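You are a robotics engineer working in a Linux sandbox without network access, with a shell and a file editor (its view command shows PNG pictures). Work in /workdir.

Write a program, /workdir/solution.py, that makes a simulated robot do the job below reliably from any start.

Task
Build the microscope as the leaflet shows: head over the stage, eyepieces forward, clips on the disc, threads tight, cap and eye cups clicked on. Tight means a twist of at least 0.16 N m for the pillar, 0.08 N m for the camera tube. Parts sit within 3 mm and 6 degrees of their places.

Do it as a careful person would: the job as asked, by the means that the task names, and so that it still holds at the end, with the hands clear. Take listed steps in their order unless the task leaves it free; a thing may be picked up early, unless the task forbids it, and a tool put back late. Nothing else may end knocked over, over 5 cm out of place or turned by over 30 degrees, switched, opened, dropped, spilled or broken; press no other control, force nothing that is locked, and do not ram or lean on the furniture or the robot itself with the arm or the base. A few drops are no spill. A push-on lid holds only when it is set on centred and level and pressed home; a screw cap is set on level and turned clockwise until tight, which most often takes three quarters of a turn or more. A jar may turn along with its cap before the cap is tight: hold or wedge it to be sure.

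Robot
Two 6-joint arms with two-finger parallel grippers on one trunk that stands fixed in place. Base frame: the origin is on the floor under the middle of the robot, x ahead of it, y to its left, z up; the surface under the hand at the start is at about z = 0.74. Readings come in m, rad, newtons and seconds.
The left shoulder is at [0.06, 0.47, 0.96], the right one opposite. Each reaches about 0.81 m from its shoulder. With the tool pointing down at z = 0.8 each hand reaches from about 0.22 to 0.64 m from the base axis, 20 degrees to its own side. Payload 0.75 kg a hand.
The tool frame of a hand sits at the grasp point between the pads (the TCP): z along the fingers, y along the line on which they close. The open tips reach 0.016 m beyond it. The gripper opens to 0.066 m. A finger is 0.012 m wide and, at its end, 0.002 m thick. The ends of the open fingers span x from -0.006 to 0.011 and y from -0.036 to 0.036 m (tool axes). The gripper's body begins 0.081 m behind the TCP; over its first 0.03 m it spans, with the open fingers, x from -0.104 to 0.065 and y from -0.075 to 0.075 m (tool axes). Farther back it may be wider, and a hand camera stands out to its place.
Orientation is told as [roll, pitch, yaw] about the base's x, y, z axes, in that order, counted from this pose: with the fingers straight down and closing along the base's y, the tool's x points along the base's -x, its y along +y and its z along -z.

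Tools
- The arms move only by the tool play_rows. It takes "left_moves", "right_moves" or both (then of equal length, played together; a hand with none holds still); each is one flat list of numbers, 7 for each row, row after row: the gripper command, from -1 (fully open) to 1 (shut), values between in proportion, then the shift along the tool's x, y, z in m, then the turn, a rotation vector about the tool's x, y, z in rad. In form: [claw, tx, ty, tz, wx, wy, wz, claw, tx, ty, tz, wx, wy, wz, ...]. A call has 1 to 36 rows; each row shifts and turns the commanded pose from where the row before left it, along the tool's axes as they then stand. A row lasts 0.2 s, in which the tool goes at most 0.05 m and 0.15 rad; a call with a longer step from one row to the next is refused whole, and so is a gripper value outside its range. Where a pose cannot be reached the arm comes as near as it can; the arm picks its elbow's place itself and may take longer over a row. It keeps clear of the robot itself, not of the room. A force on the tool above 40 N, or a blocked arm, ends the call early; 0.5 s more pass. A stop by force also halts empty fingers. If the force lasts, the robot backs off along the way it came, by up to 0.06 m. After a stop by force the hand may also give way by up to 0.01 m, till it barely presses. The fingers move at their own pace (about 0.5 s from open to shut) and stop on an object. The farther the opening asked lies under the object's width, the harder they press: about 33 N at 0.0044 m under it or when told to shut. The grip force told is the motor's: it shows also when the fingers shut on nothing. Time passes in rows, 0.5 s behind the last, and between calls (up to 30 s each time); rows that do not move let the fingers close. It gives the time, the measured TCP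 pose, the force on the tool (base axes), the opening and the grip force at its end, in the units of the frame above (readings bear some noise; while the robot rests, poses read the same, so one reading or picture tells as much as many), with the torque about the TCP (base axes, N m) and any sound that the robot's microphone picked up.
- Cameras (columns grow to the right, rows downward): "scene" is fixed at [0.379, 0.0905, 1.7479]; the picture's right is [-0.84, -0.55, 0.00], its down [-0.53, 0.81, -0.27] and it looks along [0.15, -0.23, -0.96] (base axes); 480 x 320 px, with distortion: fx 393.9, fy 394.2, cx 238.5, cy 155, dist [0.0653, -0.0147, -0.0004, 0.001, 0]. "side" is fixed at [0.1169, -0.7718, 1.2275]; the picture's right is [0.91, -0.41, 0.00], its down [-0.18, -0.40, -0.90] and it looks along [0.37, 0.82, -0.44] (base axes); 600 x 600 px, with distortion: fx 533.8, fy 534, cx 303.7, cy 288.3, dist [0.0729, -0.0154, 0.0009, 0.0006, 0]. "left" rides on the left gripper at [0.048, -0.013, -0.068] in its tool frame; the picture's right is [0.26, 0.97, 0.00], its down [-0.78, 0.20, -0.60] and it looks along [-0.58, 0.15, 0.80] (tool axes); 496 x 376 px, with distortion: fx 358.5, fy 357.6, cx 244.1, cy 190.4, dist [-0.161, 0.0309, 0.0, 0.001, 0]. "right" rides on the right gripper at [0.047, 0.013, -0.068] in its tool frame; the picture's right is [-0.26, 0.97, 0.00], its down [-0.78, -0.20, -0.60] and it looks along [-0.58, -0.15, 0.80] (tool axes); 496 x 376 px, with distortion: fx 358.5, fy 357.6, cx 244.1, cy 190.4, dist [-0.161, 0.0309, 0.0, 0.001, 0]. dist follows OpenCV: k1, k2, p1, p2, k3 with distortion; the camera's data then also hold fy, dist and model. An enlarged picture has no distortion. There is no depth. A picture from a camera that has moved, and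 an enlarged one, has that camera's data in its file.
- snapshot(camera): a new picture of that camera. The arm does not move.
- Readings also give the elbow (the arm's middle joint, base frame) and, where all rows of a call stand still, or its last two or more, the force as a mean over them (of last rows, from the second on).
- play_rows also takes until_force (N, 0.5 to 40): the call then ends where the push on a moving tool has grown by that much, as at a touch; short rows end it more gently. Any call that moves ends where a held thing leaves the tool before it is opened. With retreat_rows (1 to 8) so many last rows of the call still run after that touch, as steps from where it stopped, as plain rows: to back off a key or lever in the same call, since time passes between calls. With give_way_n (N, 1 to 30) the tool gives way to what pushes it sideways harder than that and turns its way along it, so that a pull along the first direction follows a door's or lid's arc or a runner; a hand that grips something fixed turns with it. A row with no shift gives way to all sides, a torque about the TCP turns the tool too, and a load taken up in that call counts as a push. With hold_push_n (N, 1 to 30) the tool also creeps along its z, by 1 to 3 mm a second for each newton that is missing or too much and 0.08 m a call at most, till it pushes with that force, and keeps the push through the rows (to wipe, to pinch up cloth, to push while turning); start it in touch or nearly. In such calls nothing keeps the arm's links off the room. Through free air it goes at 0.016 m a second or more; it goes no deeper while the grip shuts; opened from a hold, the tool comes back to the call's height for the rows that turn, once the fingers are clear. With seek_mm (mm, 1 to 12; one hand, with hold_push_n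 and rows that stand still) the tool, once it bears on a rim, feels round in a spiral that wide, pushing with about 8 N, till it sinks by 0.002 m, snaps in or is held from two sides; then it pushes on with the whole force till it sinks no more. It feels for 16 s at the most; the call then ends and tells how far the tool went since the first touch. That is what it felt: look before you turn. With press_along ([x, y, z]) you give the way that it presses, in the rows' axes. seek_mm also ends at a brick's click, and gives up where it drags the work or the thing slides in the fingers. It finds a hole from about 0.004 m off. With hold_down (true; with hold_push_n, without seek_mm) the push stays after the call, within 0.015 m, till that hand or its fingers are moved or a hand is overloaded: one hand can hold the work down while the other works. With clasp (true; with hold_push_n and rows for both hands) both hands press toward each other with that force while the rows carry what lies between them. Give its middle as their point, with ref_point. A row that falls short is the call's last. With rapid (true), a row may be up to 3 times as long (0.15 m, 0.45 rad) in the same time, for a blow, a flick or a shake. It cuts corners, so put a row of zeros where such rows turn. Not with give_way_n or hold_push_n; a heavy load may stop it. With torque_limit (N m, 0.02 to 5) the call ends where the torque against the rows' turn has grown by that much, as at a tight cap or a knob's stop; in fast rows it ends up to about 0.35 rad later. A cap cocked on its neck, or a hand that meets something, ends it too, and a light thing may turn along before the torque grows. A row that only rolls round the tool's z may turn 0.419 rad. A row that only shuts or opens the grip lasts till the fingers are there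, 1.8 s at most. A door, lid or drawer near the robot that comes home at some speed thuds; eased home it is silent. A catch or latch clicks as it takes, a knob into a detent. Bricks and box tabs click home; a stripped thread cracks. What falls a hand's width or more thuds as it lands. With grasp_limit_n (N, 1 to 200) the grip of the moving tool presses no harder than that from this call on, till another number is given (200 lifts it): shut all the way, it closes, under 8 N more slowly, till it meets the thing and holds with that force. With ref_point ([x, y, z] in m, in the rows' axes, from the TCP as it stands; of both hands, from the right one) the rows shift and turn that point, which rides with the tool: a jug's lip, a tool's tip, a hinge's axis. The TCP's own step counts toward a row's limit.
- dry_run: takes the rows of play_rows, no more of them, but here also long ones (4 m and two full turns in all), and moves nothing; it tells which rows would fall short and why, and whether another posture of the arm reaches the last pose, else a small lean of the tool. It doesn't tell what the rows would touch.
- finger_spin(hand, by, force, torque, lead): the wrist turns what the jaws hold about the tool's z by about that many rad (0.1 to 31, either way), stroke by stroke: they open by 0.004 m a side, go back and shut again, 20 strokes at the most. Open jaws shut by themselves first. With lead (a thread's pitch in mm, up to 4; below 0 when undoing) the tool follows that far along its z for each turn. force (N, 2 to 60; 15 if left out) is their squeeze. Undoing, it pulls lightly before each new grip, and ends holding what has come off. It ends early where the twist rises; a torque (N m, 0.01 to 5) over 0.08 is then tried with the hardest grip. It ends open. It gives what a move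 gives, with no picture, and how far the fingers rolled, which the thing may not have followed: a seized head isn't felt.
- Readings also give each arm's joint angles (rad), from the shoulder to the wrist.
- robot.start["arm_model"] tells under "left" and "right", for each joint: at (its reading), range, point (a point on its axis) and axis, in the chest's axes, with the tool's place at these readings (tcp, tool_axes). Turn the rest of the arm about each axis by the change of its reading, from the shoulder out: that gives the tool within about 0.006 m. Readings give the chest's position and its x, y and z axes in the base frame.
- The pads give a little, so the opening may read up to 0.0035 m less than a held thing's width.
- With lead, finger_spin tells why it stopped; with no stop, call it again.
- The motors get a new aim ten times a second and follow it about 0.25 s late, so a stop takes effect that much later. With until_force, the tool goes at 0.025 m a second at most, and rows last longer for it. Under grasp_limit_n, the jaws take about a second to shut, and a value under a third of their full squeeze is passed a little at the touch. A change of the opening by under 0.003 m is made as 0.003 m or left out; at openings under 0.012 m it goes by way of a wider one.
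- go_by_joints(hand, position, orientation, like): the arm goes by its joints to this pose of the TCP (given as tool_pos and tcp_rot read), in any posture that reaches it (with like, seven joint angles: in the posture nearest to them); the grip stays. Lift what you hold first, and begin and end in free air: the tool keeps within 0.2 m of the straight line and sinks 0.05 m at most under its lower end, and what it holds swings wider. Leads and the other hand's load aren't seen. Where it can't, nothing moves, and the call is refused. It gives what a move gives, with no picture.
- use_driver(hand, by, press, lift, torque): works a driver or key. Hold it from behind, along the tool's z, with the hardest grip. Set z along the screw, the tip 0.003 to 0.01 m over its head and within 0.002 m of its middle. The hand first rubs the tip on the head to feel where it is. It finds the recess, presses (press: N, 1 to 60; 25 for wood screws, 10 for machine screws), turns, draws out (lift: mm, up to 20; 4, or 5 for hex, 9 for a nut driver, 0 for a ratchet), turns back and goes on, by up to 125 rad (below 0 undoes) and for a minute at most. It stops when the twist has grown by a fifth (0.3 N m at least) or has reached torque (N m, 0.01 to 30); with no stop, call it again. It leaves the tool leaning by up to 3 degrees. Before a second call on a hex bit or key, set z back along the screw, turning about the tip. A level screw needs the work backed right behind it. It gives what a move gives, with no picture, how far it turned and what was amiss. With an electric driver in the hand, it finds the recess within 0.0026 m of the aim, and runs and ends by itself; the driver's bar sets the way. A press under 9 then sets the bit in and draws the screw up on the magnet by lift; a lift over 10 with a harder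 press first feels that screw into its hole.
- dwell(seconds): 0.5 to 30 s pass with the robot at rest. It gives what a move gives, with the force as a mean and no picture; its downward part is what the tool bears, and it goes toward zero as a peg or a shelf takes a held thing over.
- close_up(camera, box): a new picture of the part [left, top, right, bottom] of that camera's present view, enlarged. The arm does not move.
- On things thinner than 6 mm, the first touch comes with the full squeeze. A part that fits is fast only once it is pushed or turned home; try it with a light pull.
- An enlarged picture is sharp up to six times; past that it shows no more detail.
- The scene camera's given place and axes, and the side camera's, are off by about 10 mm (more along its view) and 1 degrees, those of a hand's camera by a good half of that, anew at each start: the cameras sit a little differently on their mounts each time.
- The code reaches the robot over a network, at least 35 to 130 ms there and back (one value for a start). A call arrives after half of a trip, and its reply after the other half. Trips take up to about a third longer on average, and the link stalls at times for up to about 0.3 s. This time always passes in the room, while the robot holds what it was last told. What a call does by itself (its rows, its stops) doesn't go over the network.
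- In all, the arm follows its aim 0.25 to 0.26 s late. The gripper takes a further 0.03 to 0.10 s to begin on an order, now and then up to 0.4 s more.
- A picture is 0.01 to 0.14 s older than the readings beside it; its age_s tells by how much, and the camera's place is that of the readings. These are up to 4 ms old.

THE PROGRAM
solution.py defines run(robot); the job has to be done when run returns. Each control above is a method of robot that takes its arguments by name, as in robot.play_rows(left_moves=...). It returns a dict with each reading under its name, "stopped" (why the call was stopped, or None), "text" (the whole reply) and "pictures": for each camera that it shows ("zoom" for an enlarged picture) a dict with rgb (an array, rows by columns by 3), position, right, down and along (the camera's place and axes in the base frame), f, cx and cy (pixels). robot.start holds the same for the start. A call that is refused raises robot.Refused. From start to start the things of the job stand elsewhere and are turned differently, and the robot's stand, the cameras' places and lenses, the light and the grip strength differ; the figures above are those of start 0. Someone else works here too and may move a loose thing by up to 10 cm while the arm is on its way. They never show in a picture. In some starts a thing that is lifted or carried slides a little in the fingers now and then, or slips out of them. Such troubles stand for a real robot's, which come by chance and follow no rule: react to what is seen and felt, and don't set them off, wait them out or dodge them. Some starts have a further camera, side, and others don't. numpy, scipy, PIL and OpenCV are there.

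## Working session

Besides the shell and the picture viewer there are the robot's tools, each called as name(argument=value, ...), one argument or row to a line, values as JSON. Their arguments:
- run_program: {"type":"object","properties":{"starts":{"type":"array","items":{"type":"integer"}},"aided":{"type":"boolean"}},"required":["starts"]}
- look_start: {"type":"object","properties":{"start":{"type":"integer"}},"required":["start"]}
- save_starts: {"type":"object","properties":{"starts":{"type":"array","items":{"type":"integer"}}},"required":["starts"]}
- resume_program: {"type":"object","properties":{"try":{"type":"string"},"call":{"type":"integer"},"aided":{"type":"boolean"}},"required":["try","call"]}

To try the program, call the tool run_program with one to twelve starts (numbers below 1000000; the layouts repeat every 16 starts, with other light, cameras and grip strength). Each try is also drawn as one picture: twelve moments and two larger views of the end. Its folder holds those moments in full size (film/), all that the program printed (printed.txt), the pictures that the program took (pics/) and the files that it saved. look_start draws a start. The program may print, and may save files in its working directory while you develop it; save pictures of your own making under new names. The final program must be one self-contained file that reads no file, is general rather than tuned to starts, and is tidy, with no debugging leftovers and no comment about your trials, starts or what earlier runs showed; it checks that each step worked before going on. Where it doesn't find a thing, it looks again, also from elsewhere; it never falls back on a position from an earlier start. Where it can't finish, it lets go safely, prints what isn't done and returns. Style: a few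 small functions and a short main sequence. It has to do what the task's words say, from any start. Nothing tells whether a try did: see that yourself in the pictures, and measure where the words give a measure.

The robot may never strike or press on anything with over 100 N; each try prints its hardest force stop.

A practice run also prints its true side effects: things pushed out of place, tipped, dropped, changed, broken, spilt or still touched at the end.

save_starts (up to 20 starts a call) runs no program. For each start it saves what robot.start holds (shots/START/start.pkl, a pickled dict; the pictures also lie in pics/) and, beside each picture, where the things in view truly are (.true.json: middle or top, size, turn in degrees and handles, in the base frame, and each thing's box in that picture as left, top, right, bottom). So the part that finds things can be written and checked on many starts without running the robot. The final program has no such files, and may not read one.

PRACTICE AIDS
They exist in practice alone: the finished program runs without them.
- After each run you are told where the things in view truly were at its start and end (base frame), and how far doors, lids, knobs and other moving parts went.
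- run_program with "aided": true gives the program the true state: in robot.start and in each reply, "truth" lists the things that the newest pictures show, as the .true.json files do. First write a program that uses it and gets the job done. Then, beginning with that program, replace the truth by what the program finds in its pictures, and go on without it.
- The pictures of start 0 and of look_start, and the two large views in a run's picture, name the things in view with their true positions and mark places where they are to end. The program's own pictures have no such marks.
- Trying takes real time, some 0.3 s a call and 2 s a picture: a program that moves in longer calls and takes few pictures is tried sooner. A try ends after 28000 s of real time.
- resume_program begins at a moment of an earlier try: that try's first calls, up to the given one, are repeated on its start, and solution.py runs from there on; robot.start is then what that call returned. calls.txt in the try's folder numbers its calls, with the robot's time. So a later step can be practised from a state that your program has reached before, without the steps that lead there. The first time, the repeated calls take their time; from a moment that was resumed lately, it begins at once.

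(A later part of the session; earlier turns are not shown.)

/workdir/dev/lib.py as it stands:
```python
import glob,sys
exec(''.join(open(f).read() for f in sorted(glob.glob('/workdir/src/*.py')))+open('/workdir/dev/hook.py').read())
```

```bash
cd /workdir && for s in 44 45; do echo "## $s"; grep -E "STEP|DROP|FELL|LOOKED|STOOD|GAVE|PRINT" runs/052_start$s/log.txt | grep -v "no hand can" | cut -c1-220; done
```

```text
## 44
[80 167s] ==== STEP cap
[105 195s] DROP cap tip 46 the cap slipped out of the fingers
[108 198s] FELL TRUE [293.  -7. 753.] tilt 90
[122 218s] LOOKED cap  [303.4  -6.8 752. ] axis [ 0.7  -0.72 -0.02] cpu 8 TRUE [293.  -7. 753.] tilt 90
[154 255s] PRINT GAVE UP gave up at the restand cap
[154 255s] ==== STEP disc
[179 398s] DROP disc tip 18 the disc slipped out of the fingers
[182 400s] FELL TRUE [359. 140. 744.] tilt 0
[196 422s] LOOKED disc  [367.1 138.5 744.4] axis [0. 0. 1.] cpu 4 TRUE [359. 140. 744.] tilt 0
[231 469s] STOOD disc [263.4  66.  744.4] TRUE [256.  68. 744.] tilt 0
[231 469s] ==== STEP tube
[258 500s] DROP tube tip 30 the tube slipped out of the fingers
[261 503s] FELL TRUE [ 364. -210.  755.] tilt 90
[275 524s] LOOKED tube  [ 374.7 -210.8  754.3] axis [-0.93  0.36  0.  ] cpu 13 TRUE [ 364. -210.  755.] tilt 90
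[307 566s] PRINT GAVE UP gave up at the restand tube
[307 566s] ==== STEP pillar
[333 738s] DROP pillar tip 17 the pillar slipped out of the fingers
[336 741s] FELL TRUE [581.  15. 754.] tilt 90
[351 782s] LOOKED pillar  [586.5  28.5 753.6] axis [-0.71  0.7   0.01] cpu 26 TRUE [581.  15. 754.] tilt 90
[367 875s] LOOKED pillar  [587.3  26.8 752.1] axis [-0.7   0.71  0.01] cpu 32 TRUE [581.  15. 754.] tilt 90
[394 922s] PRINT GAVE UP gave up at the restand pillar
[394 922s] ==== STEP camera
[419 1068s] DROP camera tip 9 the camera slipped out of the fingers
[422 1070s] FELL TRUE [ 641. -211.  760.] tilt 90
[437 1099s] LOOKED camera  [ 652.5 -211.6  758.2] axis [-0.57 -0.82  0.  ] cpu 11 TRUE [ 641. -211.  760.] tilt 90
[469 1140s] PRINT GAVE UP gave up at the restand camera
[469 1140s] ==== STEP collar
[495 1310s] DROP collar tip 18 the collar slipped out of the fingers
[498 1313s] FELL TRUE [272. -48. 747.] tilt 0
[512 1331s] LOOKED collar  [282.6 -47.8 747. ] axis [0. 0. 1.] cpu 7 TRUE [272. -48. 747.] tilt 0
[551 1392s] STOOD collar [417.5  28.3 747. ] TRUE [408.  28. 747.] tilt 0
[551 1392s] ==== STEP clip
[578 1429s] DROP clip tip 33 the clip slipped out of the fingers
[581 1432s] FELL TRUE [348. -46. 762.] tilt 158
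[596 1461s] LOOKED clip  [362.2 -45.5 761.8] axis [-0.22 -0.09  0.97] cpu 9 TRUE [348. -46. 762.] tilt 158
[641 1522s] PRINT restand clip: the clip does not hang right in the hand
[657 1554s] LOOKED clip  [384.2 -64.1 746.1] axis [ 1.    0.01 -0.01] cpu 12 TRUE [361. -50. 762.] tilt 158
[683 1573s] PRINT GAVE UP gave up at the restand clip
[683 1573s] ==== STEP cup
[710 1621s] DROP cup tip 9 the cup slipped out of the fingers
[713 1624s] FELL TRUE [ 420. -186.  748.] tilt 180
[727 1648s] LOOKED cup  [ 430.2 -185.6  746.3] axis [-0.01  0.03 -1.  ] cpu 15 TRUE [ 420. -186.  748.] tilt 180
[741 1704s] LOOKED tube  [ 374.  -216.4  750.2] axis [ 0.92 -0.39  0.09] cpu 29 TRUE [ 362. -216.  755.] tilt 90
[773 1746s] PRINT GAVE UP gave up at the restand cup
[773 1746s] ==== STEP eyepiece
[798 1914s] DROP eyepiece tip 8 the eyepiece slipped out of the fingers
[801 1916s] FELL TRUE [ 347. -136.  765.] tilt 0
[832 2021s] LOOKED eyepiece LOST [369.2 -65.5 761.5] axis [0. 0. 1.] cpu 47 TRUE [ 347. -136.  765.] tilt 0
[832 2021s] PRINT restand eyepiece: the eyepiece was not found
[855 2111s] LOOKED eyepiece  [731.6 216.8 767.4] axis [0.54 0.28 0.8 ] cpu 52 TRUE [ 347. -136.  765.] tilt 0
[881 2154s] PRINT GAVE UP gave up at the restand eyepiece
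## 45
[68 155s] ==== STEP collar
[91 182s] DROP collar tip 6 the collar slipped out of the fingers
[94 184s] FELL TRUE [307. -38. 759.] tilt 133
[111 225s] LOOKED collar  [287.3 -59.5 755.7] axis [-0.75  0.08  0.66] cpu 9 TRUE [307. -38. 759.] tilt 133
[151 284s] STOOD collar [415.1  44.6 747. ] TRUE [434.  66. 747.] tilt 180
[151 284s] ==== STEP eyepiece
[177 326s] DROP eyepiece tip 57 the eyepiece slipped out of the fingers
[180 329s] FELL TRUE [334. -81. 765.] tilt 0
[192 350s] LOOKED eyepiece  [398.8  30.1 751.8] axis [-0.7   0.71  0.01] cpu 12 TRUE [419.  51. 755.] tilt 90
[214 392s] PRINT GAVE UP gave up at the restand eyepiece
[214 392s] ==== STEP disc
[237 518s] DROP disc tip 8 the disc slipped out of the fingers
[240 520s] FELL TRUE [275.  18. 744.] tilt 0
[252 538s] LOOKED disc  [254.3  -3.2 744.4] axis [0. 0. 1.] cpu 3 TRUE [275.  18. 744.] tilt 0
[290 593s] STOOD disc [389.9 121.  744.4] TRUE [410. 141. 744.] tilt 0
[290 593s] ==== STEP clip
[315 632s] DROP clip tip 31 the clip slipped out of the fingers
[318 634s] FELL TRUE [330.  38. 759.] tilt 0
[331 663s] LOOKED clip  [309.4  15.9 758.3] axis [0. 0. 1.] cpu 7 TRUE [330.  38. 759.] tilt 0
[369 712s] STOOD clip [276.7 132.1 750.8] TRUE [301. 157. 748.] tilt 13
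[369 712s] ==== STEP cap
[394 744s] DROP cap tip 36 the cap slipped out of the fingers
[397 747s] FELL TRUE [ 206. -200.  748.] tilt 0
[413 782s] LOOKED cap LOST [ 230.9 -145.3  748. ] axis [0. 0. 1.] cpu 14 TRUE [ 206. -200.  748.] tilt 0
[413 782s] PRINT restand cap: the cap was not found
[427 832s] LOOKED cap  [604.1 198.6 753.2] axis [ 0.   -0.73  0.68] cpu 22 TRUE [ 206. -200.  748.] tilt 0
[445 872s] PRINT GAVE UP gave up at the restand cap
[445 872s] ==== STEP cup
[470 1007s] DROP cup tip 28 the cup slipped out of the fingers
[473 1010s] FELL TRUE [ 258. -114.  758.] tilt 77
[485 1024s] LOOKED cup  [ 238.3 -132.1  753.2] axis [0.14 0.97 0.22] cpu 8 TRUE [ 258. -114.  758.] tilt 77
[497 1065s] LOOKED cup  [ 238.1 -132.7  753.8] axis [0.14 0.97 0.22] cpu 8 TRUE [ 258. -114.  758.] tilt 77
[509 1102s] LOOKED cup  [ 238.6 -132.4  752.5] axis [0.15 0.97 0.22] cpu 8 TRUE [ 258. -114.  758.] tilt 77
[521 1138s] LOOKED cup  [ 238.3 -133.4  753.3] axis [0.15 0.97 0.21] cpu 8 TRUE [ 258. -114.  758.] tilt 77
[533 1170s] LOOKED cup  [ 238.4 -133.1  754.5] axis [0.14 0.97 0.22] cpu 8 TRUE [ 258. -114.  758.] tilt 77
[545 1204s] LOOKED cup  [ 238.9 -133.3  752.9] axis [0.14 0.97 0.22] cpu 8 TRUE [ 258. -114.  758.] tilt 77
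[545 1204s] PRINT GAVE UP gave up at the restand cup
[545 1204s] ==== STEP pillar
[557 1235s] LOOKED cup  [ 238.7 -133.1  753.9] axis [0.15 0.96 0.22] cpu 8 TRUE [ 258. -114.  758.] tilt 77
[578 1272s] DROP pillar tip 35 the pillar slipped out of the fingers
[581 1275s] FELL TRUE [598.  63. 826.] tilt 26
[595 1313s] LOOKED pillar  [666.1  21.3 753.8] axis [ 0.99  0.14 -0.01] cpu 22 TRUE [688.  40. 754.] tilt 90
[603 1341s] LOOKED cup  [ 237.  -133.8  753.2] axis [0.14 0.97 0.21] cpu 12 TRUE [ 258. -114.  758.] tilt 77
[615 1401s] LOOKED cup  [ 237.1 -133.6  752.7] axis [0.15 0.97 0.21] cpu 11 TRUE [ 258. -114.  758.] tilt 77
[628 1461s] LOOKED cup  [ 238.3 -134.5  752.3] axis [0.14 0.97 0.21] cpu 12 TRUE [ 258. -114.  758.] tilt 77
[641 1519s] LOOKED cup  [ 238.  -134.5  753. ] axis [0.14 0.97 0.21] cpu 12 TRUE [ 258. -114.  758.] tilt 77
[653 1570s] LOOKED cup  [ 237.9 -134.6  753. ] axis [0.15 0.97 0.21] cpu 12 TRUE [ 258. -114.  758.] tilt 77
[665 1620s] LOOKED cup  [ 238.1 -135.4  753.1] axis [0.14 0.97 0.21] cpu 13 TRUE [ 258. -114.  758.] tilt 77
[665 1620s] PRINT GAVE UP gave up at the restand pillar
[665 1620s] ==== STEP tube
[690 1681s] DROP tube tip 11 the tube slipped out of the fingers
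[693 1684s] FELL TRUE [ 382. -142.  762.] tilt 0
[705 1704s] LOOKED tube  [ 363.8 -162.6  762. ] axis [0. 0. 1.] cpu 9 TRUE [ 382. -142.  762.] tilt 0
[742 1751s] STOOD tube [261.5 -25.8 762. ] TRUE [281.  -3. 762.] tilt 0
[742 1751s] ==== STEP camera
[768 1788s] DROP camera tip 7 the camera slipped out of the fingers
[771 1791s] FELL TRUE [ 571. -163.  765.] tilt 180
[784 1823s] LOOKED camera  [ 551.1 -183.2  762.8] axis [ 0.01  0.01 -1.  ] cpu 14 TRUE [ 571. -163.  765.] tilt 180
[806 1865s] PRINT GAVE UP gave up at the restand camera
```

```bash
cd /workdir && cat dev/cover.py dev/dry.py dev/m14.py; cat dev/ed.py; ls dev
```

```text
exec(open('dev/lib.py').read())
import json
class Fake:
    def __init__(s,n): s.start=pickle.load(open('shots/%d/start.pkl'%n,'rb'))
def M(x=0,y=0,z=0,yaw=0): return yawed(np.array([x,y,z])/1000,np.radians(yaw))
def setup(n):
    room=Room(Fake(n)); tr={}
    for f in glob.glob('shots/%d/pics/*.true.json'%n):
        j=json.load(open(f)); j=j if isinstance(j,list) else j.get('things',j.get('truth'))
        for t in j:
            if t['name'] in NAME: tr[(t['name'],tuple(t['centre']))]=t
    room.things=true_things(tr.values())
    for a in room.arms: a.q=room.home(a); a.reading=a.pose()
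    return room
def steps(room):
    o=room.one; base=o('base'); L=[('disc',base,M(-28,0,22),.003),('clip',base,M(-28,54,23,-90),.008),('clip',base,M(-28,-54,23,90),.008),('pillar',base,M(71.8,0,27),.012),
      ('collar','pillar',M(0,0,85),.086),('arm','pillar',M(0,0,99),.072),('cap','pillar',M(0,0,171),.007),('head','arm',M(-100,0,-28),.046),('tube','head',M(15.8,0,90.5),.009),('camera','tube',M(0,0,24),.02)]
    for s in (1,-1):
        U=ocular(s).copy(); U[:3,3]/=1000; L.append(('eyepiece','head',U@M(0,0,-19),.019))
    L+=[('cup','eyepiece',M(0,0,35),.008)]*2
    return L
if __name__=='__main__':
  for n in map(int,sys.argv[1:]):
    room=setup(n); out=[]; t0=time.time()
    for kind,target,seat,depth in steps(room):
        c=[t for t in room.all(kind) if t.parent is None]
        if not c: out.append(kind+':missing'); continue
        thing=c[0]
        if isinstance(target,str):
            target=[t for t in room.all(target) if not(kind=='cup' and t.riders)]
            if not target: continue
            target=target[0]
        goal=Station(room,thing,spins(target.T@seat,GRIPS[kind].headings is None),depth+.028,[target])
        if kind in('arm','head'): goal=Station(room,thing,[target.T@seat@M(yaw=a) for a in range(-48,49,8)],depth+.028,[target],swing=target.T@seat)
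        txt=kind[:3]+':'
        try:
          for k in range(3):
            way,st=_plan(room,thing,goal); e=st.rate(way)[1]; qs=way.arm.joints(thing.T@way.grasp),way.arm.joints(e@way.grasp)
            txt+=way_text(way).split()[0]+('f' if abs(qs[0][3])>1.8 else '')+('F' if abs(qs[1][3])>1.8 else '')
            if st is goal: txt+='(%.1f)'%st.rate(way)[0]; break
            txt+='>'; thing.T=e
        except Trouble: txt+='NONE'
        out.append(txt)
        thing.move_to(target.T@seat); thing.join(target)
    print(n,' '.join(out),'%.0fs'%(time.time()-t0),flush=True)
# kinematic dry run of the whole job with perfect sensing: python dev/dry.py layouts...
exec(open('/workdir/dev/cover.py').read().split("def setup")[0])
import builtins
OUT=[]
def log(*a): pass
def print(*a): OUT.append('!!'+' '.join(map(str,a)))
def setup(n):
    room=Room(Fake(n)); tr={}; room.robot.Refused=KeyError
    for f in glob.glob('/workdir/shots/%d/pics/*.true.json'%n):
        j=json.load(open(f)); j=j if isinstance(j,list) else j.get('things',j.get('truth'))
        for t in j:
            if t['name'] in NAME: tr[(t['name'],tuple(t['centre']))]=t
    room.things=true_things(tr.values())
    if not room.all('rest'):
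        e=sorted(room.all('eyepiece')+room.all('clip'),key=lambda t:t.T[1,3]); d=(e[-1].T-e[0].T)[:3,3]; room.things.append(Thing('rest',yawed((*e[0].T[:2,3],.74),np.arctan2(-d[0],d[1]))@frame((0,.079,0))))
    room.things=[t for t in room.things if t.kind not in('eyepiece','clip')]
    for k,p,h in HOLDERS['rest']: room.things.append(Thing(k,room.one('rest').T@yawed(p,h))); room.things[-1].join(room.one('rest'))
    room.one('pillar').join(room.one('foot')); room.one('camera').join(room.one('cradle'))
    room.left_edge=max(.18,room.one('head').T[1,3]+.055); room.right_edge=min(t.T[1,3] for t in room.things)
    for a in room.arms: a.q=room.home(a); a.reading=a.aim=a.pose(); a.reply=dict(clock=n,stopped=None)
    return room
def setq(s,q):
    if q is None: raise Trouble('dry: out of reach')
    s.q=q; s.reading=s.aim=s.pose(); s.reply['clock']+=1
def follow(s,path,**k):
    if s.held is not None and MASS.get(s.held.kind,0)>.2:
        lean=max(np.degrees(np.arccos(min(1,(s.pose(q)@s.hold)[2,2]))) for q in path); ov=max([s.overload(b,s.held) for a,b in zip([s.q]+path,path) if b[1]<a[1]-1e-4]+[-9])
        if lean>12: OUT.append('lean%d'%lean)
        if ov>.45: OUT.append('raise%.2f'%ov)
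    setq(s,path[-1]); return True
Arm.follow=follow
def feed(s,goal,point=None,short=0,pace=0): setq(s,s.joints(shifted(goal,-short*s.course[0]))); return short*s.course[0]
def drive(s,d,depth,force,goal=None,shakes=0):
    if force>=25: s.sounds+=1; return 0
    depth=min(depth,.002) if force==2 else depth-.001
    setq(s,s.joints(shifted(s.pose(),d*depth))); return depth
Arm.feed,Arm.drive,Arm.jump=feed,drive,lambda s,q:setq(s,q)
def _open(s,gap=OPEN): s.gap=gap
Arm.open=_open
Arm.shut=lambda s,force:None
def close_on(arm,thing,grip):
    arm.gap=grip.width; DEV.k=getattr(DEV,'k',0)+1 if grip.force==200 else 0; arm.torque=np.array([0,0,1.*(DEV.k>15)]); arm.force=np.zeros(3)
def look(s): v=copy.copy(s.last_view); v.T=s.pose()@s.mount; return v
Arm.look=look
def locate(*a,**k): return 1
def check_hold(*a,**k): return 1
def offset(room,arm,step):
    if step.kind!='head': step.thing.T=step.place()
    return np.zeros(6)
_th=turn_head
def turn_head(room,arm,a,b): OUT.append('turn(%d,%d)'%(np.degrees(a),np.degrees(b))); _th(room,arm,a,b)
def review(room): return None
def find_all(room,t): pass
def plan(room,thing,goal):
    way,st=_plan(room,thing,goal); a=way.arm; qs=a.joints(thing.T@way.grasp),a.joints(st.rate(way)[1]@way.grasp)
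    OUT.append(way_text(way).split()[0]+('f' if abs(qs[0][3])>1.8 else '')+('F' if abs(qs[1][3])>1.8 else '')+('(%.1f)'%st.rate(way)[0] if st is goal else '>')
      +('[ov %.1f %.1f]'%tuple(a.overload(q,thing) for q in qs) if max(a.overload(q,thing) for q in qs)>0 else '')+('@%d,%d'%tuple(1000*put(PADS,way.grasp)[[0,2]]+.5) if len(GRIPS[thing.kind].points)>1 else ''))
    return way,st
_haul=haul
def haul(room,arm):
    T=arm.pose(); _haul(room,arm); OUT.append('haul%d/t%d(%.0f)'%(1e3*np.linalg.norm((arm.pose()-T)[:3,3]),np.degrees(np.arccos(-T[2,2])),1e3*room.clearance(arm,arm.q,load=put(arm.held.mesh.coarse,arm.hold)[arm.held.mesh.coarse[:,2]>.02])))
def dry(n,only=None):
    room=setup(n); t0=time.time()
    for step in leaflet(room):
        OUT.append('| '+step.kind[:3]); DEV.k=0
        if only is None or step.kind in only:
            try: persist(room,step.name,carry_out,step); continue
            except Trouble as e: OUT.append('FAILED')
        for a in room.arms: a.held=None; a.gap=OPEN; setq(a,room.home(a))
        t=step.thing or next(t for t in room.all(step.kind) if not t.fitted); t.move_to(step.place()); t.join(step.target)
        if step.kind=='head': room.one('arm').move_to(room.one('pillar').T@frame((0,0,.099)))
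        if OUT[-1]!='FAILED': OUT.pop()
    builtins.print(n,' '.join(OUT),'%.0fs'%(time.time()-t0),flush=True); OUT.clear()
if __name__=='__main__':
    only=[a for a in sys.argv[1:] if not a.isdigit()] or None
    for n in sys.argv[1:]:
        if n.isdigit(): dry(int(n),only)
import builtins
def print(*a): log("PRINT",*a); builtins.print(*a)
def log(*a):
    if DEV.log is None: DEV.log=open('log.txt','w')
    builtins.print('[%d %.0fs]'%(DEV.calls,DEV.clock),*a,file=DEV.log,flush=True)
_overview=overview
def overview(room):
    v=_overview(room); cv2.imwrite('o%04d.jpg'%DEV.calls,v.rgb[:,:,::-1],[1,95]); v.id=-1; v.owner=id(v); v.fits={}
    pickle.dump(dict(T=v.T,f=v.f,c=v.centre,err=room.scene_error,truth=DEV.truth,things=[(t.kind,t.T,t.match,t.parent and room.things.index(t.parent)) for t in room.things]),open('o%04d.pkl'%DEV.calls,'wb')); return v
_find=find
def find(view,thing,*a):
    T=thing.T.copy(); m=thing.match; r=_find(view,thing,*a)
    if T[0,3]>0: log('HUNT',thing.kind,'was %.2f'%m,r,mm(T[:3,3]),tw(twist(T,thing.T)))
    return r
_offset=offset
def offset(room,arm,step):
    m=_offset(room,arm,step); log('OFFSET',step.kind,tw(m)); return m
_close=close_on
def close_on(arm,thing,grip):
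    if grip.force==200 and DEV.step is not None and DEV.step.twists: log(' stroke',len(DEV.step.twists),'%.2f'%DEV.step.twists[-1])
    return _close(arm,thing,grip)
_stroke=stroke
def stroke(room,thing,arms):
    arm,g,run=r=_stroke(room,thing,arms); log(' turn',thing.kind,arm.name,np.degrees(run[::len(run)-1]).round(),np.degrees(np.arccos(-g[2,2])).round(),'^'*int(g[2,0]>0)); return r
WANT=dict(disc=[(-28,0,22)],clip=[(-28,56,23),(-28,-56,23)],pillar=[(72,0,27)],collar=[(72,0,112)],arm=[(72,0,126)],cap=[(72,0,198)],head=[(-28,0,98)],tube=[(-12.7,0,189)],camera=[(-12.7,0,215)],
   eyepiece=[(-73,30,212),(-73,-30,212)],cup=[(-84,30,231),(-84,-30,231)])
def verdict(room,kinds):
    tr=truth(room) if DEV.truth else []; B=next((true_pose(t)[1] for t in tr if NAME[t['name']]=='base'),None); s=''
    for t in tr if B is not None else []:
        k,T=true_pose(t)
        if k in kinds and k in WANT:
            if k in('eyepiece','cup'): T[:3,3]=t['centre']
            U=inv(B)@T; e=min((1000*U[:3,3]-w for w in WANT[k]),key=np.linalg.norm); y=np.degrees(turn_of(U[:3,:3])[2])
            s+=' %s(%.0f %.0f %.0f'%(k[:3],*e)+(' y%.0f'%(y if k!='clip' else abs(y)-90) if k not in ROUND else '')+(' t%d'%t['tilt'] if t['tilt']>2 else '')+')'
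    return s.replace('-0 ','0 ').replace('-0)','0)')
_persist=persist
def persist(room,name,action,subject):
    log('==== STEP',name); DEV.step=subject if isinstance(subject,Step) else None; DEV.room=room
    _persist(room,name,action,subject)
    if DEV.step: log('TRUE',verdict(room,[subject.kind]+['head']*room.one('head').fitted),'twists',np.round(subject.twists[-4:],2))
    else: log('errors',np.degrees(subject.errors[:9]),mm(subject.errors[9:12]),tw(subject.errors[12:]),'dz',mm(room.scene_error))
    checkpoint(room,name.replace(' ','_'))
def main(robot):
    global CAMS
    CAMS=[c for c in CAMS if BLOB or c in robot.start['pictures']]; DEV.step=None
    if not BLOB: _run(robot)
    else:
        room=restore(robot,BLOB); robot.start=dict(robot.start,pictures=robot.snapshot(camera='scene')['pictures'])
        try:
          for step in leaflet(room):
            if sum(t.kind==step.kind for t in step.target.riders)<1+step.name.startswith('right') and not(step.kind=='cup' and step.target.riders):
                persist(room,step.name,carry_out,step)
        except Trouble as e: print(e)
        wind_up(room)
    print('FINAL',verdict(DEV.room,WANT))
def sub(p,a,b):
    s=open(p).read(); assert s.count(a)==1,(p,a,s.count(a)); open(p,'w').write(s.replace(a,b))
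def between(p,a,b,new):
    s=open(p).read(); i=s.index(a); j=s.index(b,i) if b else len(s); open(p,'w').write(s[:i]+new+s[j:])
ba.py
ba1.py
ba2.py
ba3.py
cover.py
cp.py
draw.py
drv.py
dry.py
dry.sh
ed.py
err.pkl
err1.py
err2.py
ev.sh
expB.py
expC.py
expD.py
expE.py
expF.py
fing.py
fric.py
geo.py
holds.py
hook.py
kin.py
lagplot.py
lg.sh
lib.py
m1.py
m10.py
m11.py
m12.py
m13.py
m14.py
m15.py
m2.py
m3.py
m4.py
m5.py
m6.py
m7.py
m8.py
m9.py
mg.py
mh.py
mk.sh
mont.py
off.py
params.json
plot.py
ref.py
ru.py
sets.pkl
sets2.pkl
sv.py
t.py
tr.py
truth.py
util.py
vis.py
zoom.py
```

```bash
cd /workdir && for s in 46 47; do echo "## $s"; grep -E "STEP|DROP|FELL|LOOKED|STOOD|GAVE|PRINT|plan" runs/052_start$s/log.txt | grep -v "no hand can" | cut -c1-170 | sed 's/  */ /g' | awk '!/LOOKED/ || ++n[$4]<3'; done
```

```text
## 46
[79 164s] ==== STEP clip
[104 192s] DROP clip tip 26 the clip slipped out of the fingers
[107 195s] FELL TRUE [396. -49. 757.] tilt 159
[122 219s] LOOKED clip [385.6 -48.6 756.1] axis [-0.01 0.12 -0.99] cpu 8 TRUE [396. -49. 757.] tilt 159
[154 237s] PRINT GAVE UP gave up at the restand clip
[154 237s] ==== STEP disc
[179 294s] DROP disc tip 8 the disc slipped out of the fingers
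[182 296s] FELL TRUE [294. 88. 744.] tilt 0
[198 324s] LOOKED disc [281.4 88.3 744.4] axis [0. 0. 1.] cpu 4 TRUE [294. 88. 744.] tilt 0
[198 324s] plan disc direct L0 h999 [-59 48 85 -1 44 -1] [-50 60 60 -1 57 -1] cost 1.0 cpu 1.1
[234 363s] STOOD disc [389.7 66.4 744.4] TRUE [403. 66. 744.] tilt 0
[234 363s] ==== STEP cup
[262 395s] DROP cup tip 9 the cup slipped out of the fingers
[265 398s] FELL TRUE [ 370. -197. 750.] tilt 173
[279 417s] LOOKED cup [ 356.3 -195.8 747.3] axis [-0.06 0.07 -1. ] cpu 11 TRUE [ 370. -197. 750.] tilt 173
[311 454s] PRINT GAVE UP gave up at the restand cup
[311 454s] ==== STEP collar
[336 592s] DROP collar tip 12 the collar slipped out of the fingers
[339 595s] FELL TRUE [277. -58. 747.] tilt 0
[353 612s] LOOKED collar [263.8 -56.3 747. ] axis [0. 0. 1.] cpu 5 TRUE [277. -58. 747.] tilt 0
[353 612s] plan collar direct R30^ h0 [47 55 78 40 57 54] [55 64 59 42 47 92] cost 1.3 cpu 0.5
[388 653s] STOOD collar [283.2 73. 747. ] TRUE [296. 71. 747.] tilt 0
[388 653s] ==== STEP pillar
[415 685s] DROP pillar tip 7 the pillar slipped out of the fingers
[418 688s] FELL TRUE [613. 18. 772.] tilt 83
[434 730s] LOOKED pillar [600.4 18.1 772.2] axis [-0.55 -0.83 0.11] cpu 21 TRUE [613. 18. 772.] tilt 83
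[434 730s] plan pillar direct R50^ h0 [ 35 69 41 23 37 -33] [ 59 59 49 40 27 132] cost 1.3 cpu 1.5
[475 800s] STOOD pillar [347.5 179.3 829. ] TRUE [357. 176. 829.] tilt 0
[475 800s] ==== STEP tube
[502 832s] DROP tube tip 13 the tube slipped out of the fingers
[505 834s] FELL TRUE [ 427. -143. 777.] tilt 88
[519 852s] LOOKED tube [ 413.9 -142.4 775.6] axis [-0.11 0.99 0.07] cpu 12 TRUE [ 427. -143. 777.] tilt 88
[519 852s] plan tube direct L40^ h0 [-53 73 41 -46 29 60] [-52 61 64 -49 57 -72] cost 0.8 cpu 1.0
[556 911s] STOOD tube [269.9 -36.1 762. ] TRUE [285. -36. 762.] tilt 0
[556 911s] ==== STEP eyepiece
[583 949s] PRINT drop eyepiece: the eyepiece slipped out of the fingers
[613 1036s] LOOKED eyepiece LOST [346.2 -73.9 761.5] axis [0. 0. 1.] cpu 27 TRUE [343. -84. 777.] tilt 0
[613 1036s] PRINT drop eyepiece: the eyepiece was not found
[641 1134s] LOOKED eyepiece LOST [346.2 -73.9 761.5] axis [0. 0. 1.] cpu 51 TRUE [343. -84. 777.] tilt 0
[641 1134s] PRINT drop eyepiece: the eyepiece was not found
 _persist(room,'drop '+kind,drop,thing); log('FELL',true_of(room,thing)); checkpoint(room,kind); _persist(room,'restand '+kind,restand,thing)
[655 1183s] PRINT CRASH AttributeError("'NoneType' object has no attribute 'arm'")
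## 47
[80 146s] ==== STEP tube
[105 173s] DROP tube tip 40 the tube slipped out of the fingers
[108 176s] FELL TRUE [ 364. -153. 762.] tilt 0
[122 196s] LOOKED tube [ 373.8 -163. 762. ] axis [0. 0. 1.] cpu 8 TRUE [ 364. -153. 762.] tilt 0
[122 196s] plan tube direct R30^ h0 [32 49 85 36 57 53] [ 61 65 51 -27 42 -125] cost 1.0 cpu 0.8
[158 248s] STOOD tube [446.6 38. 762. ] TRUE [437. 48. 762.] tilt 0
[158 248s] ==== STEP pillar
[186 290s] DROP pillar tip 37 the pillar slipped out of the fingers
[189 292s] FELL TRUE [634. 120. 755.] tilt 90
[203 320s] LOOKED pillar [646.3 107.8 753.9] axis [ 0.09 1. -0.01] cpu 19 TRUE [634. 120. 755.] tilt 90
[236 366s] PRINT GAVE UP gave up at the restand pillar
[236 366s] ==== STEP collar
[261 540s] DROP collar tip 17 the collar slipped out of the fingers
[264 543s] FELL TRUE [293. -30. 747.] tilt 0
[278 559s] LOOKED collar [304. -39. 747.] axis [0. 0. 1.] cpu 5 TRUE [293. -30. 747.] tilt 0
[278 559s] plan collar direct R30^ h0 [52 70 47 24 82 43] [51 49 90 50 35 74] cost 1.2 cpu 0.6
[313 599s] STOOD collar [294.1 -44. 747. ] TRUE [284. -35. 747.] tilt 0
[313 599s] ==== STEP clip
[340 632s] DROP clip tip 36 the clip slipped out of the fingers
[343 634s] FELL TRUE [333. 36. 761.] tilt 90
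[357 653s] LOOKED clip [347.4 27.5 745.2] axis [-0.7 0.71 -0.01] cpu 7 TRUE [333. 36. 761.] tilt 90
[365 668s] plan clip direct L0 h999 [-59 57 65 0 57 -8] [-48 56 67 0 56 -17] cost 0.7 cpu 0.7
[368 678s] PRINT restand clip: the clip is not where it was
[382 695s] LOOKED clip [353.5 51.5 754.5] axis [ 0. -0. 1.] cpu 6 TRUE [333. 36. 761.] tilt 90
[382 695s] plan clip direct L20^ h-14 [-45 49 82 -28 45 -86] [-54 51 79 26 42 97] cost 0.8 cpu 0.6
[423 747s] STOOD clip [442. 101.1 750.8] TRUE [435. 92. 748.] tilt 13
[423 747s] ==== STEP camera
[452 789s] DROP camera tip 16 the camera slipped out of the fingers
[455 791s] FELL 
[470 818s] LOOKED camera [ 743.9 -101.9 761.1] axis [ 0.01 -0. -1. ] cpu 7 
[502 860s] PRINT GAVE UP gave up at the restand camera
[502 860s] ==== STEP eyepiece
[526 1022s] PRINT drop eyepiece: the eyepiece slipped out of the fingers
[540 1044s] LOOKED eyepiece [367.6 -35.7 763.9] axis [0. 0. 1.] cpu 11 
[559 1073s] DROP eyepiece tip 9 the eyepiece slipped out of the fingers
[562 1076s] FELL 
[576 1098s] LOOKED eyepiece [331.7 -50.3 754.4] axis [ 0.1 -0.99 0.02] cpu 11 
[608 1140s] PRINT GAVE UP gave up at the restand eyepiece
[608 1140s] ==== STEP disc
[633 1302s] DROP disc tip 17 the disc slipped out of the fingers
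[636 1305s] FELL 
[650 1330s] LOOKED disc [318.7 12.7 752.8] axis [-0.35 -0.02 0.94] cpu 4 
[658 1348s] LOOKED collar [293.8 -44.3 747. ] axis [0. 0. 1.] cpu 6 
[658 1348s] plan disc direct L20^ h0 [-61 53 72 -2 49 -76] [-57 56 73 -22 59 -57] cost 1.0 cpu 1.2
[695 1395s] STOOD disc [265.7 31.5 744.4] 
[695 1395s] ==== STEP cap
[723 1427s] DROP cap tip 8 the cap slipped out of the fingers
[726 1430s] FELL 
[740 1449s] LOOKED cap [ 278.8 -103.7 747. ] axis [-0.03 -0.01 -1. ] cpu 7 
[748 1489s] plan cap SPOT R135^ h0 [ 42 48 103 74 45 -140] [ 36 41 125 136 33 11] cost 2.1 cpu 27.3
[796 1579s] LOOKED cap [ 343.4 -170.9 749.9] axis [ 0.34 0.94 -0.01] cpu 8 
[802 1600s] LOOKED cup [ 361.8 -267. 748.4] axis [0. 0. 1.] cpu 13 
[808 1619s] LOOKED cup [ 361.7 -266.1 748.4] axis [0. 0. 1.] cpu 14 
[808 1619s] plan cap SPOT R75^ h0 [ 51 50 82 -4 61 161] [ 55 44 93 23 39 -95] cost 1.6 cpu 24.3
[874 1816s] plan cap SPOT R40^ h0 [ 40 53 94 66 56 -143] [ 25 47 102 55 50 37] cost 1.0 cpu 5.0
[906 1869s] plan cap direct R10^ h0 [46 46 90 0 52 -4] [60 53 75 12 55 57] cost 1.0 cpu 1.0
[945 1913s] STOOD cap [271.1 -52.6 748. ] 
[945 1913s] ==== STEP cup
[973 1943s] DROP cup tip 9 the cup slipped out of the fingers
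[976 1946s] FELL 
[1022 2008s] PRINT GAVE UP gave up at the restand cup
```

```bash
cd /workdir && grep -l "left the tool\|slipped out" runs/0[2-5]*/log.txt | while read f; do grep -H "left the tool" $f | cut -c1-170; done; echo; for s in 46 47; do sed -n '/STEP eyepiece/,$p' runs/052_start$s/log.txt | grep -v "run_up off" | sed 's/  */ /g' | cut -c1-170 | head -22; done
```

```text
runs/033_start4/log.txt:[402 538s] STOPPED play_rows stopped in row 8 (left hand): the held thing left the tool; the commanded pose is now the measured one
runs/047_start13/log.txt:[1274 1725s] STOPPED play_rows stopped in row 2 (right hand): the held thing left the tool; the commanded pose is now the measured one
runs/048_start13/log.txt:[1274 1726s] STOPPED play_rows stopped in row 2 (right hand): the held thing left the tool; the commanded pose is now the measured one
runs/049_start19/log.txt:[1165 1682s] STOPPED play_rows stopped in row 8 (right hand): the held thing left the tool; the commanded pose is now the measured one
runs/049_start21/log.txt:[1448 1985s] STOPPED play_rows stopped in row 1 (right hand): the held thing left the tool; the commanded pose is now the measured one
runs/049_start21/log.txt:[1477 2026s] STOPPED play_rows stopped in row 1 (right hand): the held thing left the tool; the commanded pose is now the measured one
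runs/049_start21/log.txt:[1505 2057s] STOPPED play_rows stopped in row 2 (right hand): the held thing left the tool; the commanded pose is now the measured one
runs/049_start22/log.txt:[867 1229s] STOPPED play_rows stopped in row 6 (right hand): the held thing left the tool; the commanded pose is now the measured one
runs/049_start22/log.txt:[951 1355s] STOPPED play_rows stopped in row 4 (right hand): the held thing left the tool; the commanded pose is now the measured one
runs/051_start32/log.txt:[690 1193s] STOPPED play_rows stopped in row 17 (left hand): the held thing left the tool; the commanded pose is now the measured one
runs/051_start32/log.txt:[1074 1997s] STOPPED play_rows stopped in row 5 (right hand): the held thing left the tool; the commanded pose is now the measured one
runs/051_start33/log.txt:[1269 2231s] STOPPED play_rows stopped in row 2 (right hand): the held thing left the tool; the commanded pose is now the measured one
runs/051_start34/log.txt:[933 1569s] STOPPED play_rows stopped in row 34 (left hand): the held thing left the tool; the commanded pose is now the measured one
runs/051_start37/log.txt:[1342 2357s] STOPPED play_rows stopped in row 5 (right hand): the held thing left the tool; the commanded pose is now the measured one
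runs/051_start37/log.txt:[1406 2445s] STOPPED play_rows stopped in row 2 (right hand): the held thing left the tool; the commanded pose is now the measured one
runs/052_start45/log.txt:[466 1001s] STOPPED play_rows stopped in row 2 (right hand): the held thing left the tool; the commanded pose is now the measured one
runs/052_start46/log.txt:[258 388s] STOPPED play_rows stopped in row 2 (right hand): the held thing left the tool; the commanded pose is now the measured one
runs/052_start46/log.txt:[583 949s] STOPPED play_rows stopped in row 4 (right hand): the held thing left the tool; the commanded pose is now the measured one
runs/052_start47/log.txt:[526 1022s] STOPPED play_rows stopped in row 1 (right hand): the held thing left the tool; the commanded pose is now the measured one

[556 911s] ==== STEP eyepiece
[568 932s] locate eyepiece v66 q0.58 [ 0.5 -0.8 -0.4 -0. 0. 0. ] at [ 325.5 -100.2 743.7]
[570 933s] locate eyepiece v67 q0.57 [ 0.2 -0.2 -0.3 0. 0. -0. ] at [ 325.7 -100.4 743.4]
[579 942s] feed 8 miss [ 0.5 -0.2 -0.1] [ 0. -0.5 -0. ] F [1. 0.2 1.2]
[582 946s] hold eyepiece v68 q0.42 [-0.2 0.6 0.8 0. -0.1 -0. ] gap 28.8 
[583 949s] STOPPED play_rows stopped in row 4 (right hand): the held thing left the tool; the commanded pose is now the measured one
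[583 949s] PRINT drop eyepiece: the eyepiece slipped out of the fingers
[591 955s] LOOKFOR eyepiece [346.2 -73.9 740. ]
[595 973s] make_out [332.2 -87.8 761.5] [-0. 0. 1.] -> q0.26 [367.4 -82.1 781.2] [0.14 0.29 0.95]
[601 994s] make_out [343.9 15.8 761.5] [-0. 0. 1.] -> q0.29 [355.7 -9.7 766.6] [0.85 0.08 0.52]
[607 1022s] make_out [ 331.2 -120.8 761.5] [-0. -0. -1.] -> q0.31 [331.9 -67.2 785.5] [-0.54 -0.29 0.79]
[611 1036s] make_out [346.2 -73.9 761.5] [0. 0. 1.] -> q0.02 [346.2 -73.9 761.5] [0. 0. 1.]
[613 1036s] LOOKED eyepiece LOST [346.2 -73.9 761.5] axis [0. 0. 1.] cpu 27 TRUE [343. -84. 777.] tilt 0
[613 1036s] PRINT drop eyepiece: the eyepiece was not found
[621 1045s] LOOKFOR eyepiece [346.2 -73.9 740. ]
[625 1085s] make_out [602.2 218.7 755.7] [ 0.98 -0.02 0.21] -> q0.45 [603.2 221.5 753.6] [ 1. 0.01 -0.01]
[629 1098s] make_out [508.4 322.7 755.7] [-0. 0.98 0.21] -> q0.34 [502.5 313.9 750.5] [-0. 0.98 -0.19]
[633 1111s] make_out [526.8 220.6 754.9] [-0.02 1. -0. ] -> q0.43 [511.8 230.3 761.3] [ 0.04 0.97 -0.23]
[639 1134s] make_out [346.2 -73.9 761.5] [0. 0. 1.] -> q0.17 [341.3 -80. 763. ] [ 0.95 0.26 -0.18]
[641 1134s] LOOKED eyepiece LOST [346.2 -73.9 761.5] axis [0. 0. 1.] cpu 51 TRUE [343. -84. 777.] tilt 0
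[641 1134s] PRINT drop eyepiece: the eyepiece was not found
[649 1143s] LOOKFOR eyepiece [346.2 -73.9 740. ]
[502 860s] ==== STEP eyepiece
[511 1006s] locate eyepiece v60 q0.58 [ 0.2 0.6 0.1 -0. -0. -0. ] at [365.5 -38.4 744.1]
[513 1008s] locate eyepiece v61 q0.54 [ 0.4 -0.6 0.5 0. 0. 0. ] at [366. -39. 744.5]
[522 1016s] feed 8 miss [ 0.4 -0.4 -0.7] [ 0.2 0.3 -0.3] F [-2.6 -2.1 1.7]
[525 1021s] hold eyepiece v62 q0.50 [-0.1 0.4 -0.8 -0.1 0.1 0. ] gap 29.8 
[526 1022s] STOPPED play_rows stopped in row 1 (right hand): the held thing left the tool; the commanded pose is now the measured one
[526 1022s] PRINT drop eyepiece: the eyepiece slipped out of the fingers
[534 1029s] LOOKFOR eyepiece [369.7 -33.2 740. ]
[538 1044s] make_out [367.7 -36.7 761.5] [ 0. -0. 1.] -> q0.53 [367.2 -35.9 763.9] [-0.02 -0.01 1. ]
[540 1044s] LOOKED eyepiece [367.6 -35.7 763.9] axis [0. 0. 1.] cpu 11 
[543 1056s] locate eyepiece v65 q0.59 [-0.6 -1.2 1.5 -0. 0. 0. ] at [367. -36.9 743.9]
[545 1058s] locate eyepiece v66 q0.56 [ 0. 0.1 0.5 -0. -0. -0. ] at [367. -36.8 744.4]
[554 1066s] feed 8 miss [-0.5 0. -0.3] [ 0.1 0.2 -0.2] F [-3. -3.5 1.3]
[557 1070s] hold eyepiece v67 q0.51 [-0. 0.2 0.1 -0.2 0.2 -0. ] gap 28.8 
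[559 1073s] DROP eyepiece tip 9 the eyepiece slipped out of the fingers
[562 1076s] FELL 
[562 1076s] CHECKPOINT eyepiece call 562
[570 1082s] LOOKFOR eyepiece [369.2 -32.2 740. ]
[574 1098s] make_out [331. -50.6 754.9] [ 0.21 -0.98 -0. ] -> q0.58 [331.7 -50.3 754.4] [ 0.1 -0.99 0.02]
[576 1098s] LOOKED eyepiece [331.7 -50.3 754.4] axis [ 0.1 -0.99 0.02] cpu 11 
[576 1098s] PRINT restand eyepiece: no hand can bring the eyepiece to its place
[584 1140s] PRINT restand eyepiece: no hand can bring the eyepiece to its place
```

```bash
cd /workdir; for d in runs/051_start*; do echo $d $(tail -1 $d/log.txt | cut -c1-100) $(grep -c "==== STEP" $d/log.txt); done
```

```text
runs/051_start32 [1136 2122s] PRINT FINAL dis(1 0 0) cli(0 0 0 y0) cli(1 -1 0 y-2) col(0 -1 -1) arm(-1 0 -3 y1) hea( 12
runs/051_start33 [1383 2386s] PRINT FINAL dis(0 0 0) cli(0 1 0 y0) cli(0 0 0 y0) col(0 0 -1) arm(-1 0 -3 y0) hea(0 1 16
runs/051_start34 [940 1581s] HUNT rest was 0.87 True [388.8 125.8 740. ] [-92. -9.3 -0. 0. 0. -28.8] 10
runs/051_start35 [1110 1874s] ==== STEP camera 12
runs/051_start36 [516 818s] hold arm v72 q0.60 [-1. -0.5 -0.1 -0.2 -0.2 -0.6] gap 39.8 8
runs/051_start37 [1451 2510s] PRINT FINAL dis(0 0 0) cli(0 1 0 y2) cli(0 0 0 y0) col(0 0 -1) arm(0 0 -3 y-1) hea(0 2 15
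runs/051_start38 [1556 2774s] PRINT FINAL dis(1 0 0) cli(0 0 0 y0) cli(0 -1 0 y2) col(-1 0 -1) arm(0 -1 -3 y0) hea(0 16
runs/051_start39 [505 784s] run_up off [ 0.7 -0.8 0.1] F [-3.5 -1.2 1.9] 8
runs/051_start40 [762 1127s] drive 24 of 86.4 6 N got 86.6 [ 1.3 0.6 -86.7 0.7 -0.4 -0.4] F [-3.9 -3.3 7.8] 7
runs/051_start41 [545 912s] ==== STEP focus arm 8
runs/051_start42 [1289 2157s] locate base v156 q0.87 [ 0.7 0.7 -0. -0. 0. 0. ] at [604.8 -51. 740.2] 10
runs/051_start43 [366 583s] plan pillar direct L60^ h0 [-56 52 82 71 67 52] [-48 70 40 58 22 114] cost 2.6 c 6
```

```bash
cd /workdir && ls runs/052_start46 | grep -E "^v0(6[89]|7[0-9])|^o0(59|6)" | tr '\n' ' '; cat dev/mont.py | head -30; python dev/mont.py m 3 490 g runs/052_start46/v0{68,69,70,71,72,73}.jpg
```

```text
o0591.jpg o0591.pkl o0621.jpg o0621.pkl o0649.jpg o0649.pkl v068.jpg v069.jpg v070.jpg v071.jpg v072.jpg v073.jpg v074.jpg v075.jpg v076.jpg v077.jpg v078.jpg v079.jpg import sys,cv2,numpy as np,glob,os
# usage: mont.py out cols width [r] files...
out=sys.argv[1]; cols=int(sys.argv[2]); w=int(sys.argv[3]); fs=sys.argv[4:]
rot=False; gam=1.0
while fs[0] in('r','g'):
    if fs[0]=='r': rot=True
    if fs[0]=='g': gam=0.55
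    fs=fs[1:]
ims=[]
for f in fs:
    im=cv2.imread(f)
    if rot: im=im[::-1,::-1].copy()
    if gam!=1: im=(255*(im/255.)**gam).astype(np.uint8)
    im=cv2.resize(im,(w,int(w*im.shape[0]/im.shape[1])),interpolation=cv2.INTER_AREA if w<im.shape[1] else cv2.INTER_CUBIC)
    cv2.putText(im,os.path.basename(f)[:-4],(3,12),0,0.42,(0,255,255),1)
    ims.append(im)
h=max(i.shape[0] for i in ims)
ims=[np.pad(i,((0,h-i.shape[0]),(0,0),(0,0))) for i in ims]
while len(ims)%cols: ims.append(np.zeros_like(ims[0]))
cv2.imwrite('/workdir/pics/'+out+'.png',np.vstack([np.hstack(ims[i:i+cols]) for i in range(0,len(ims),cols)]))
```

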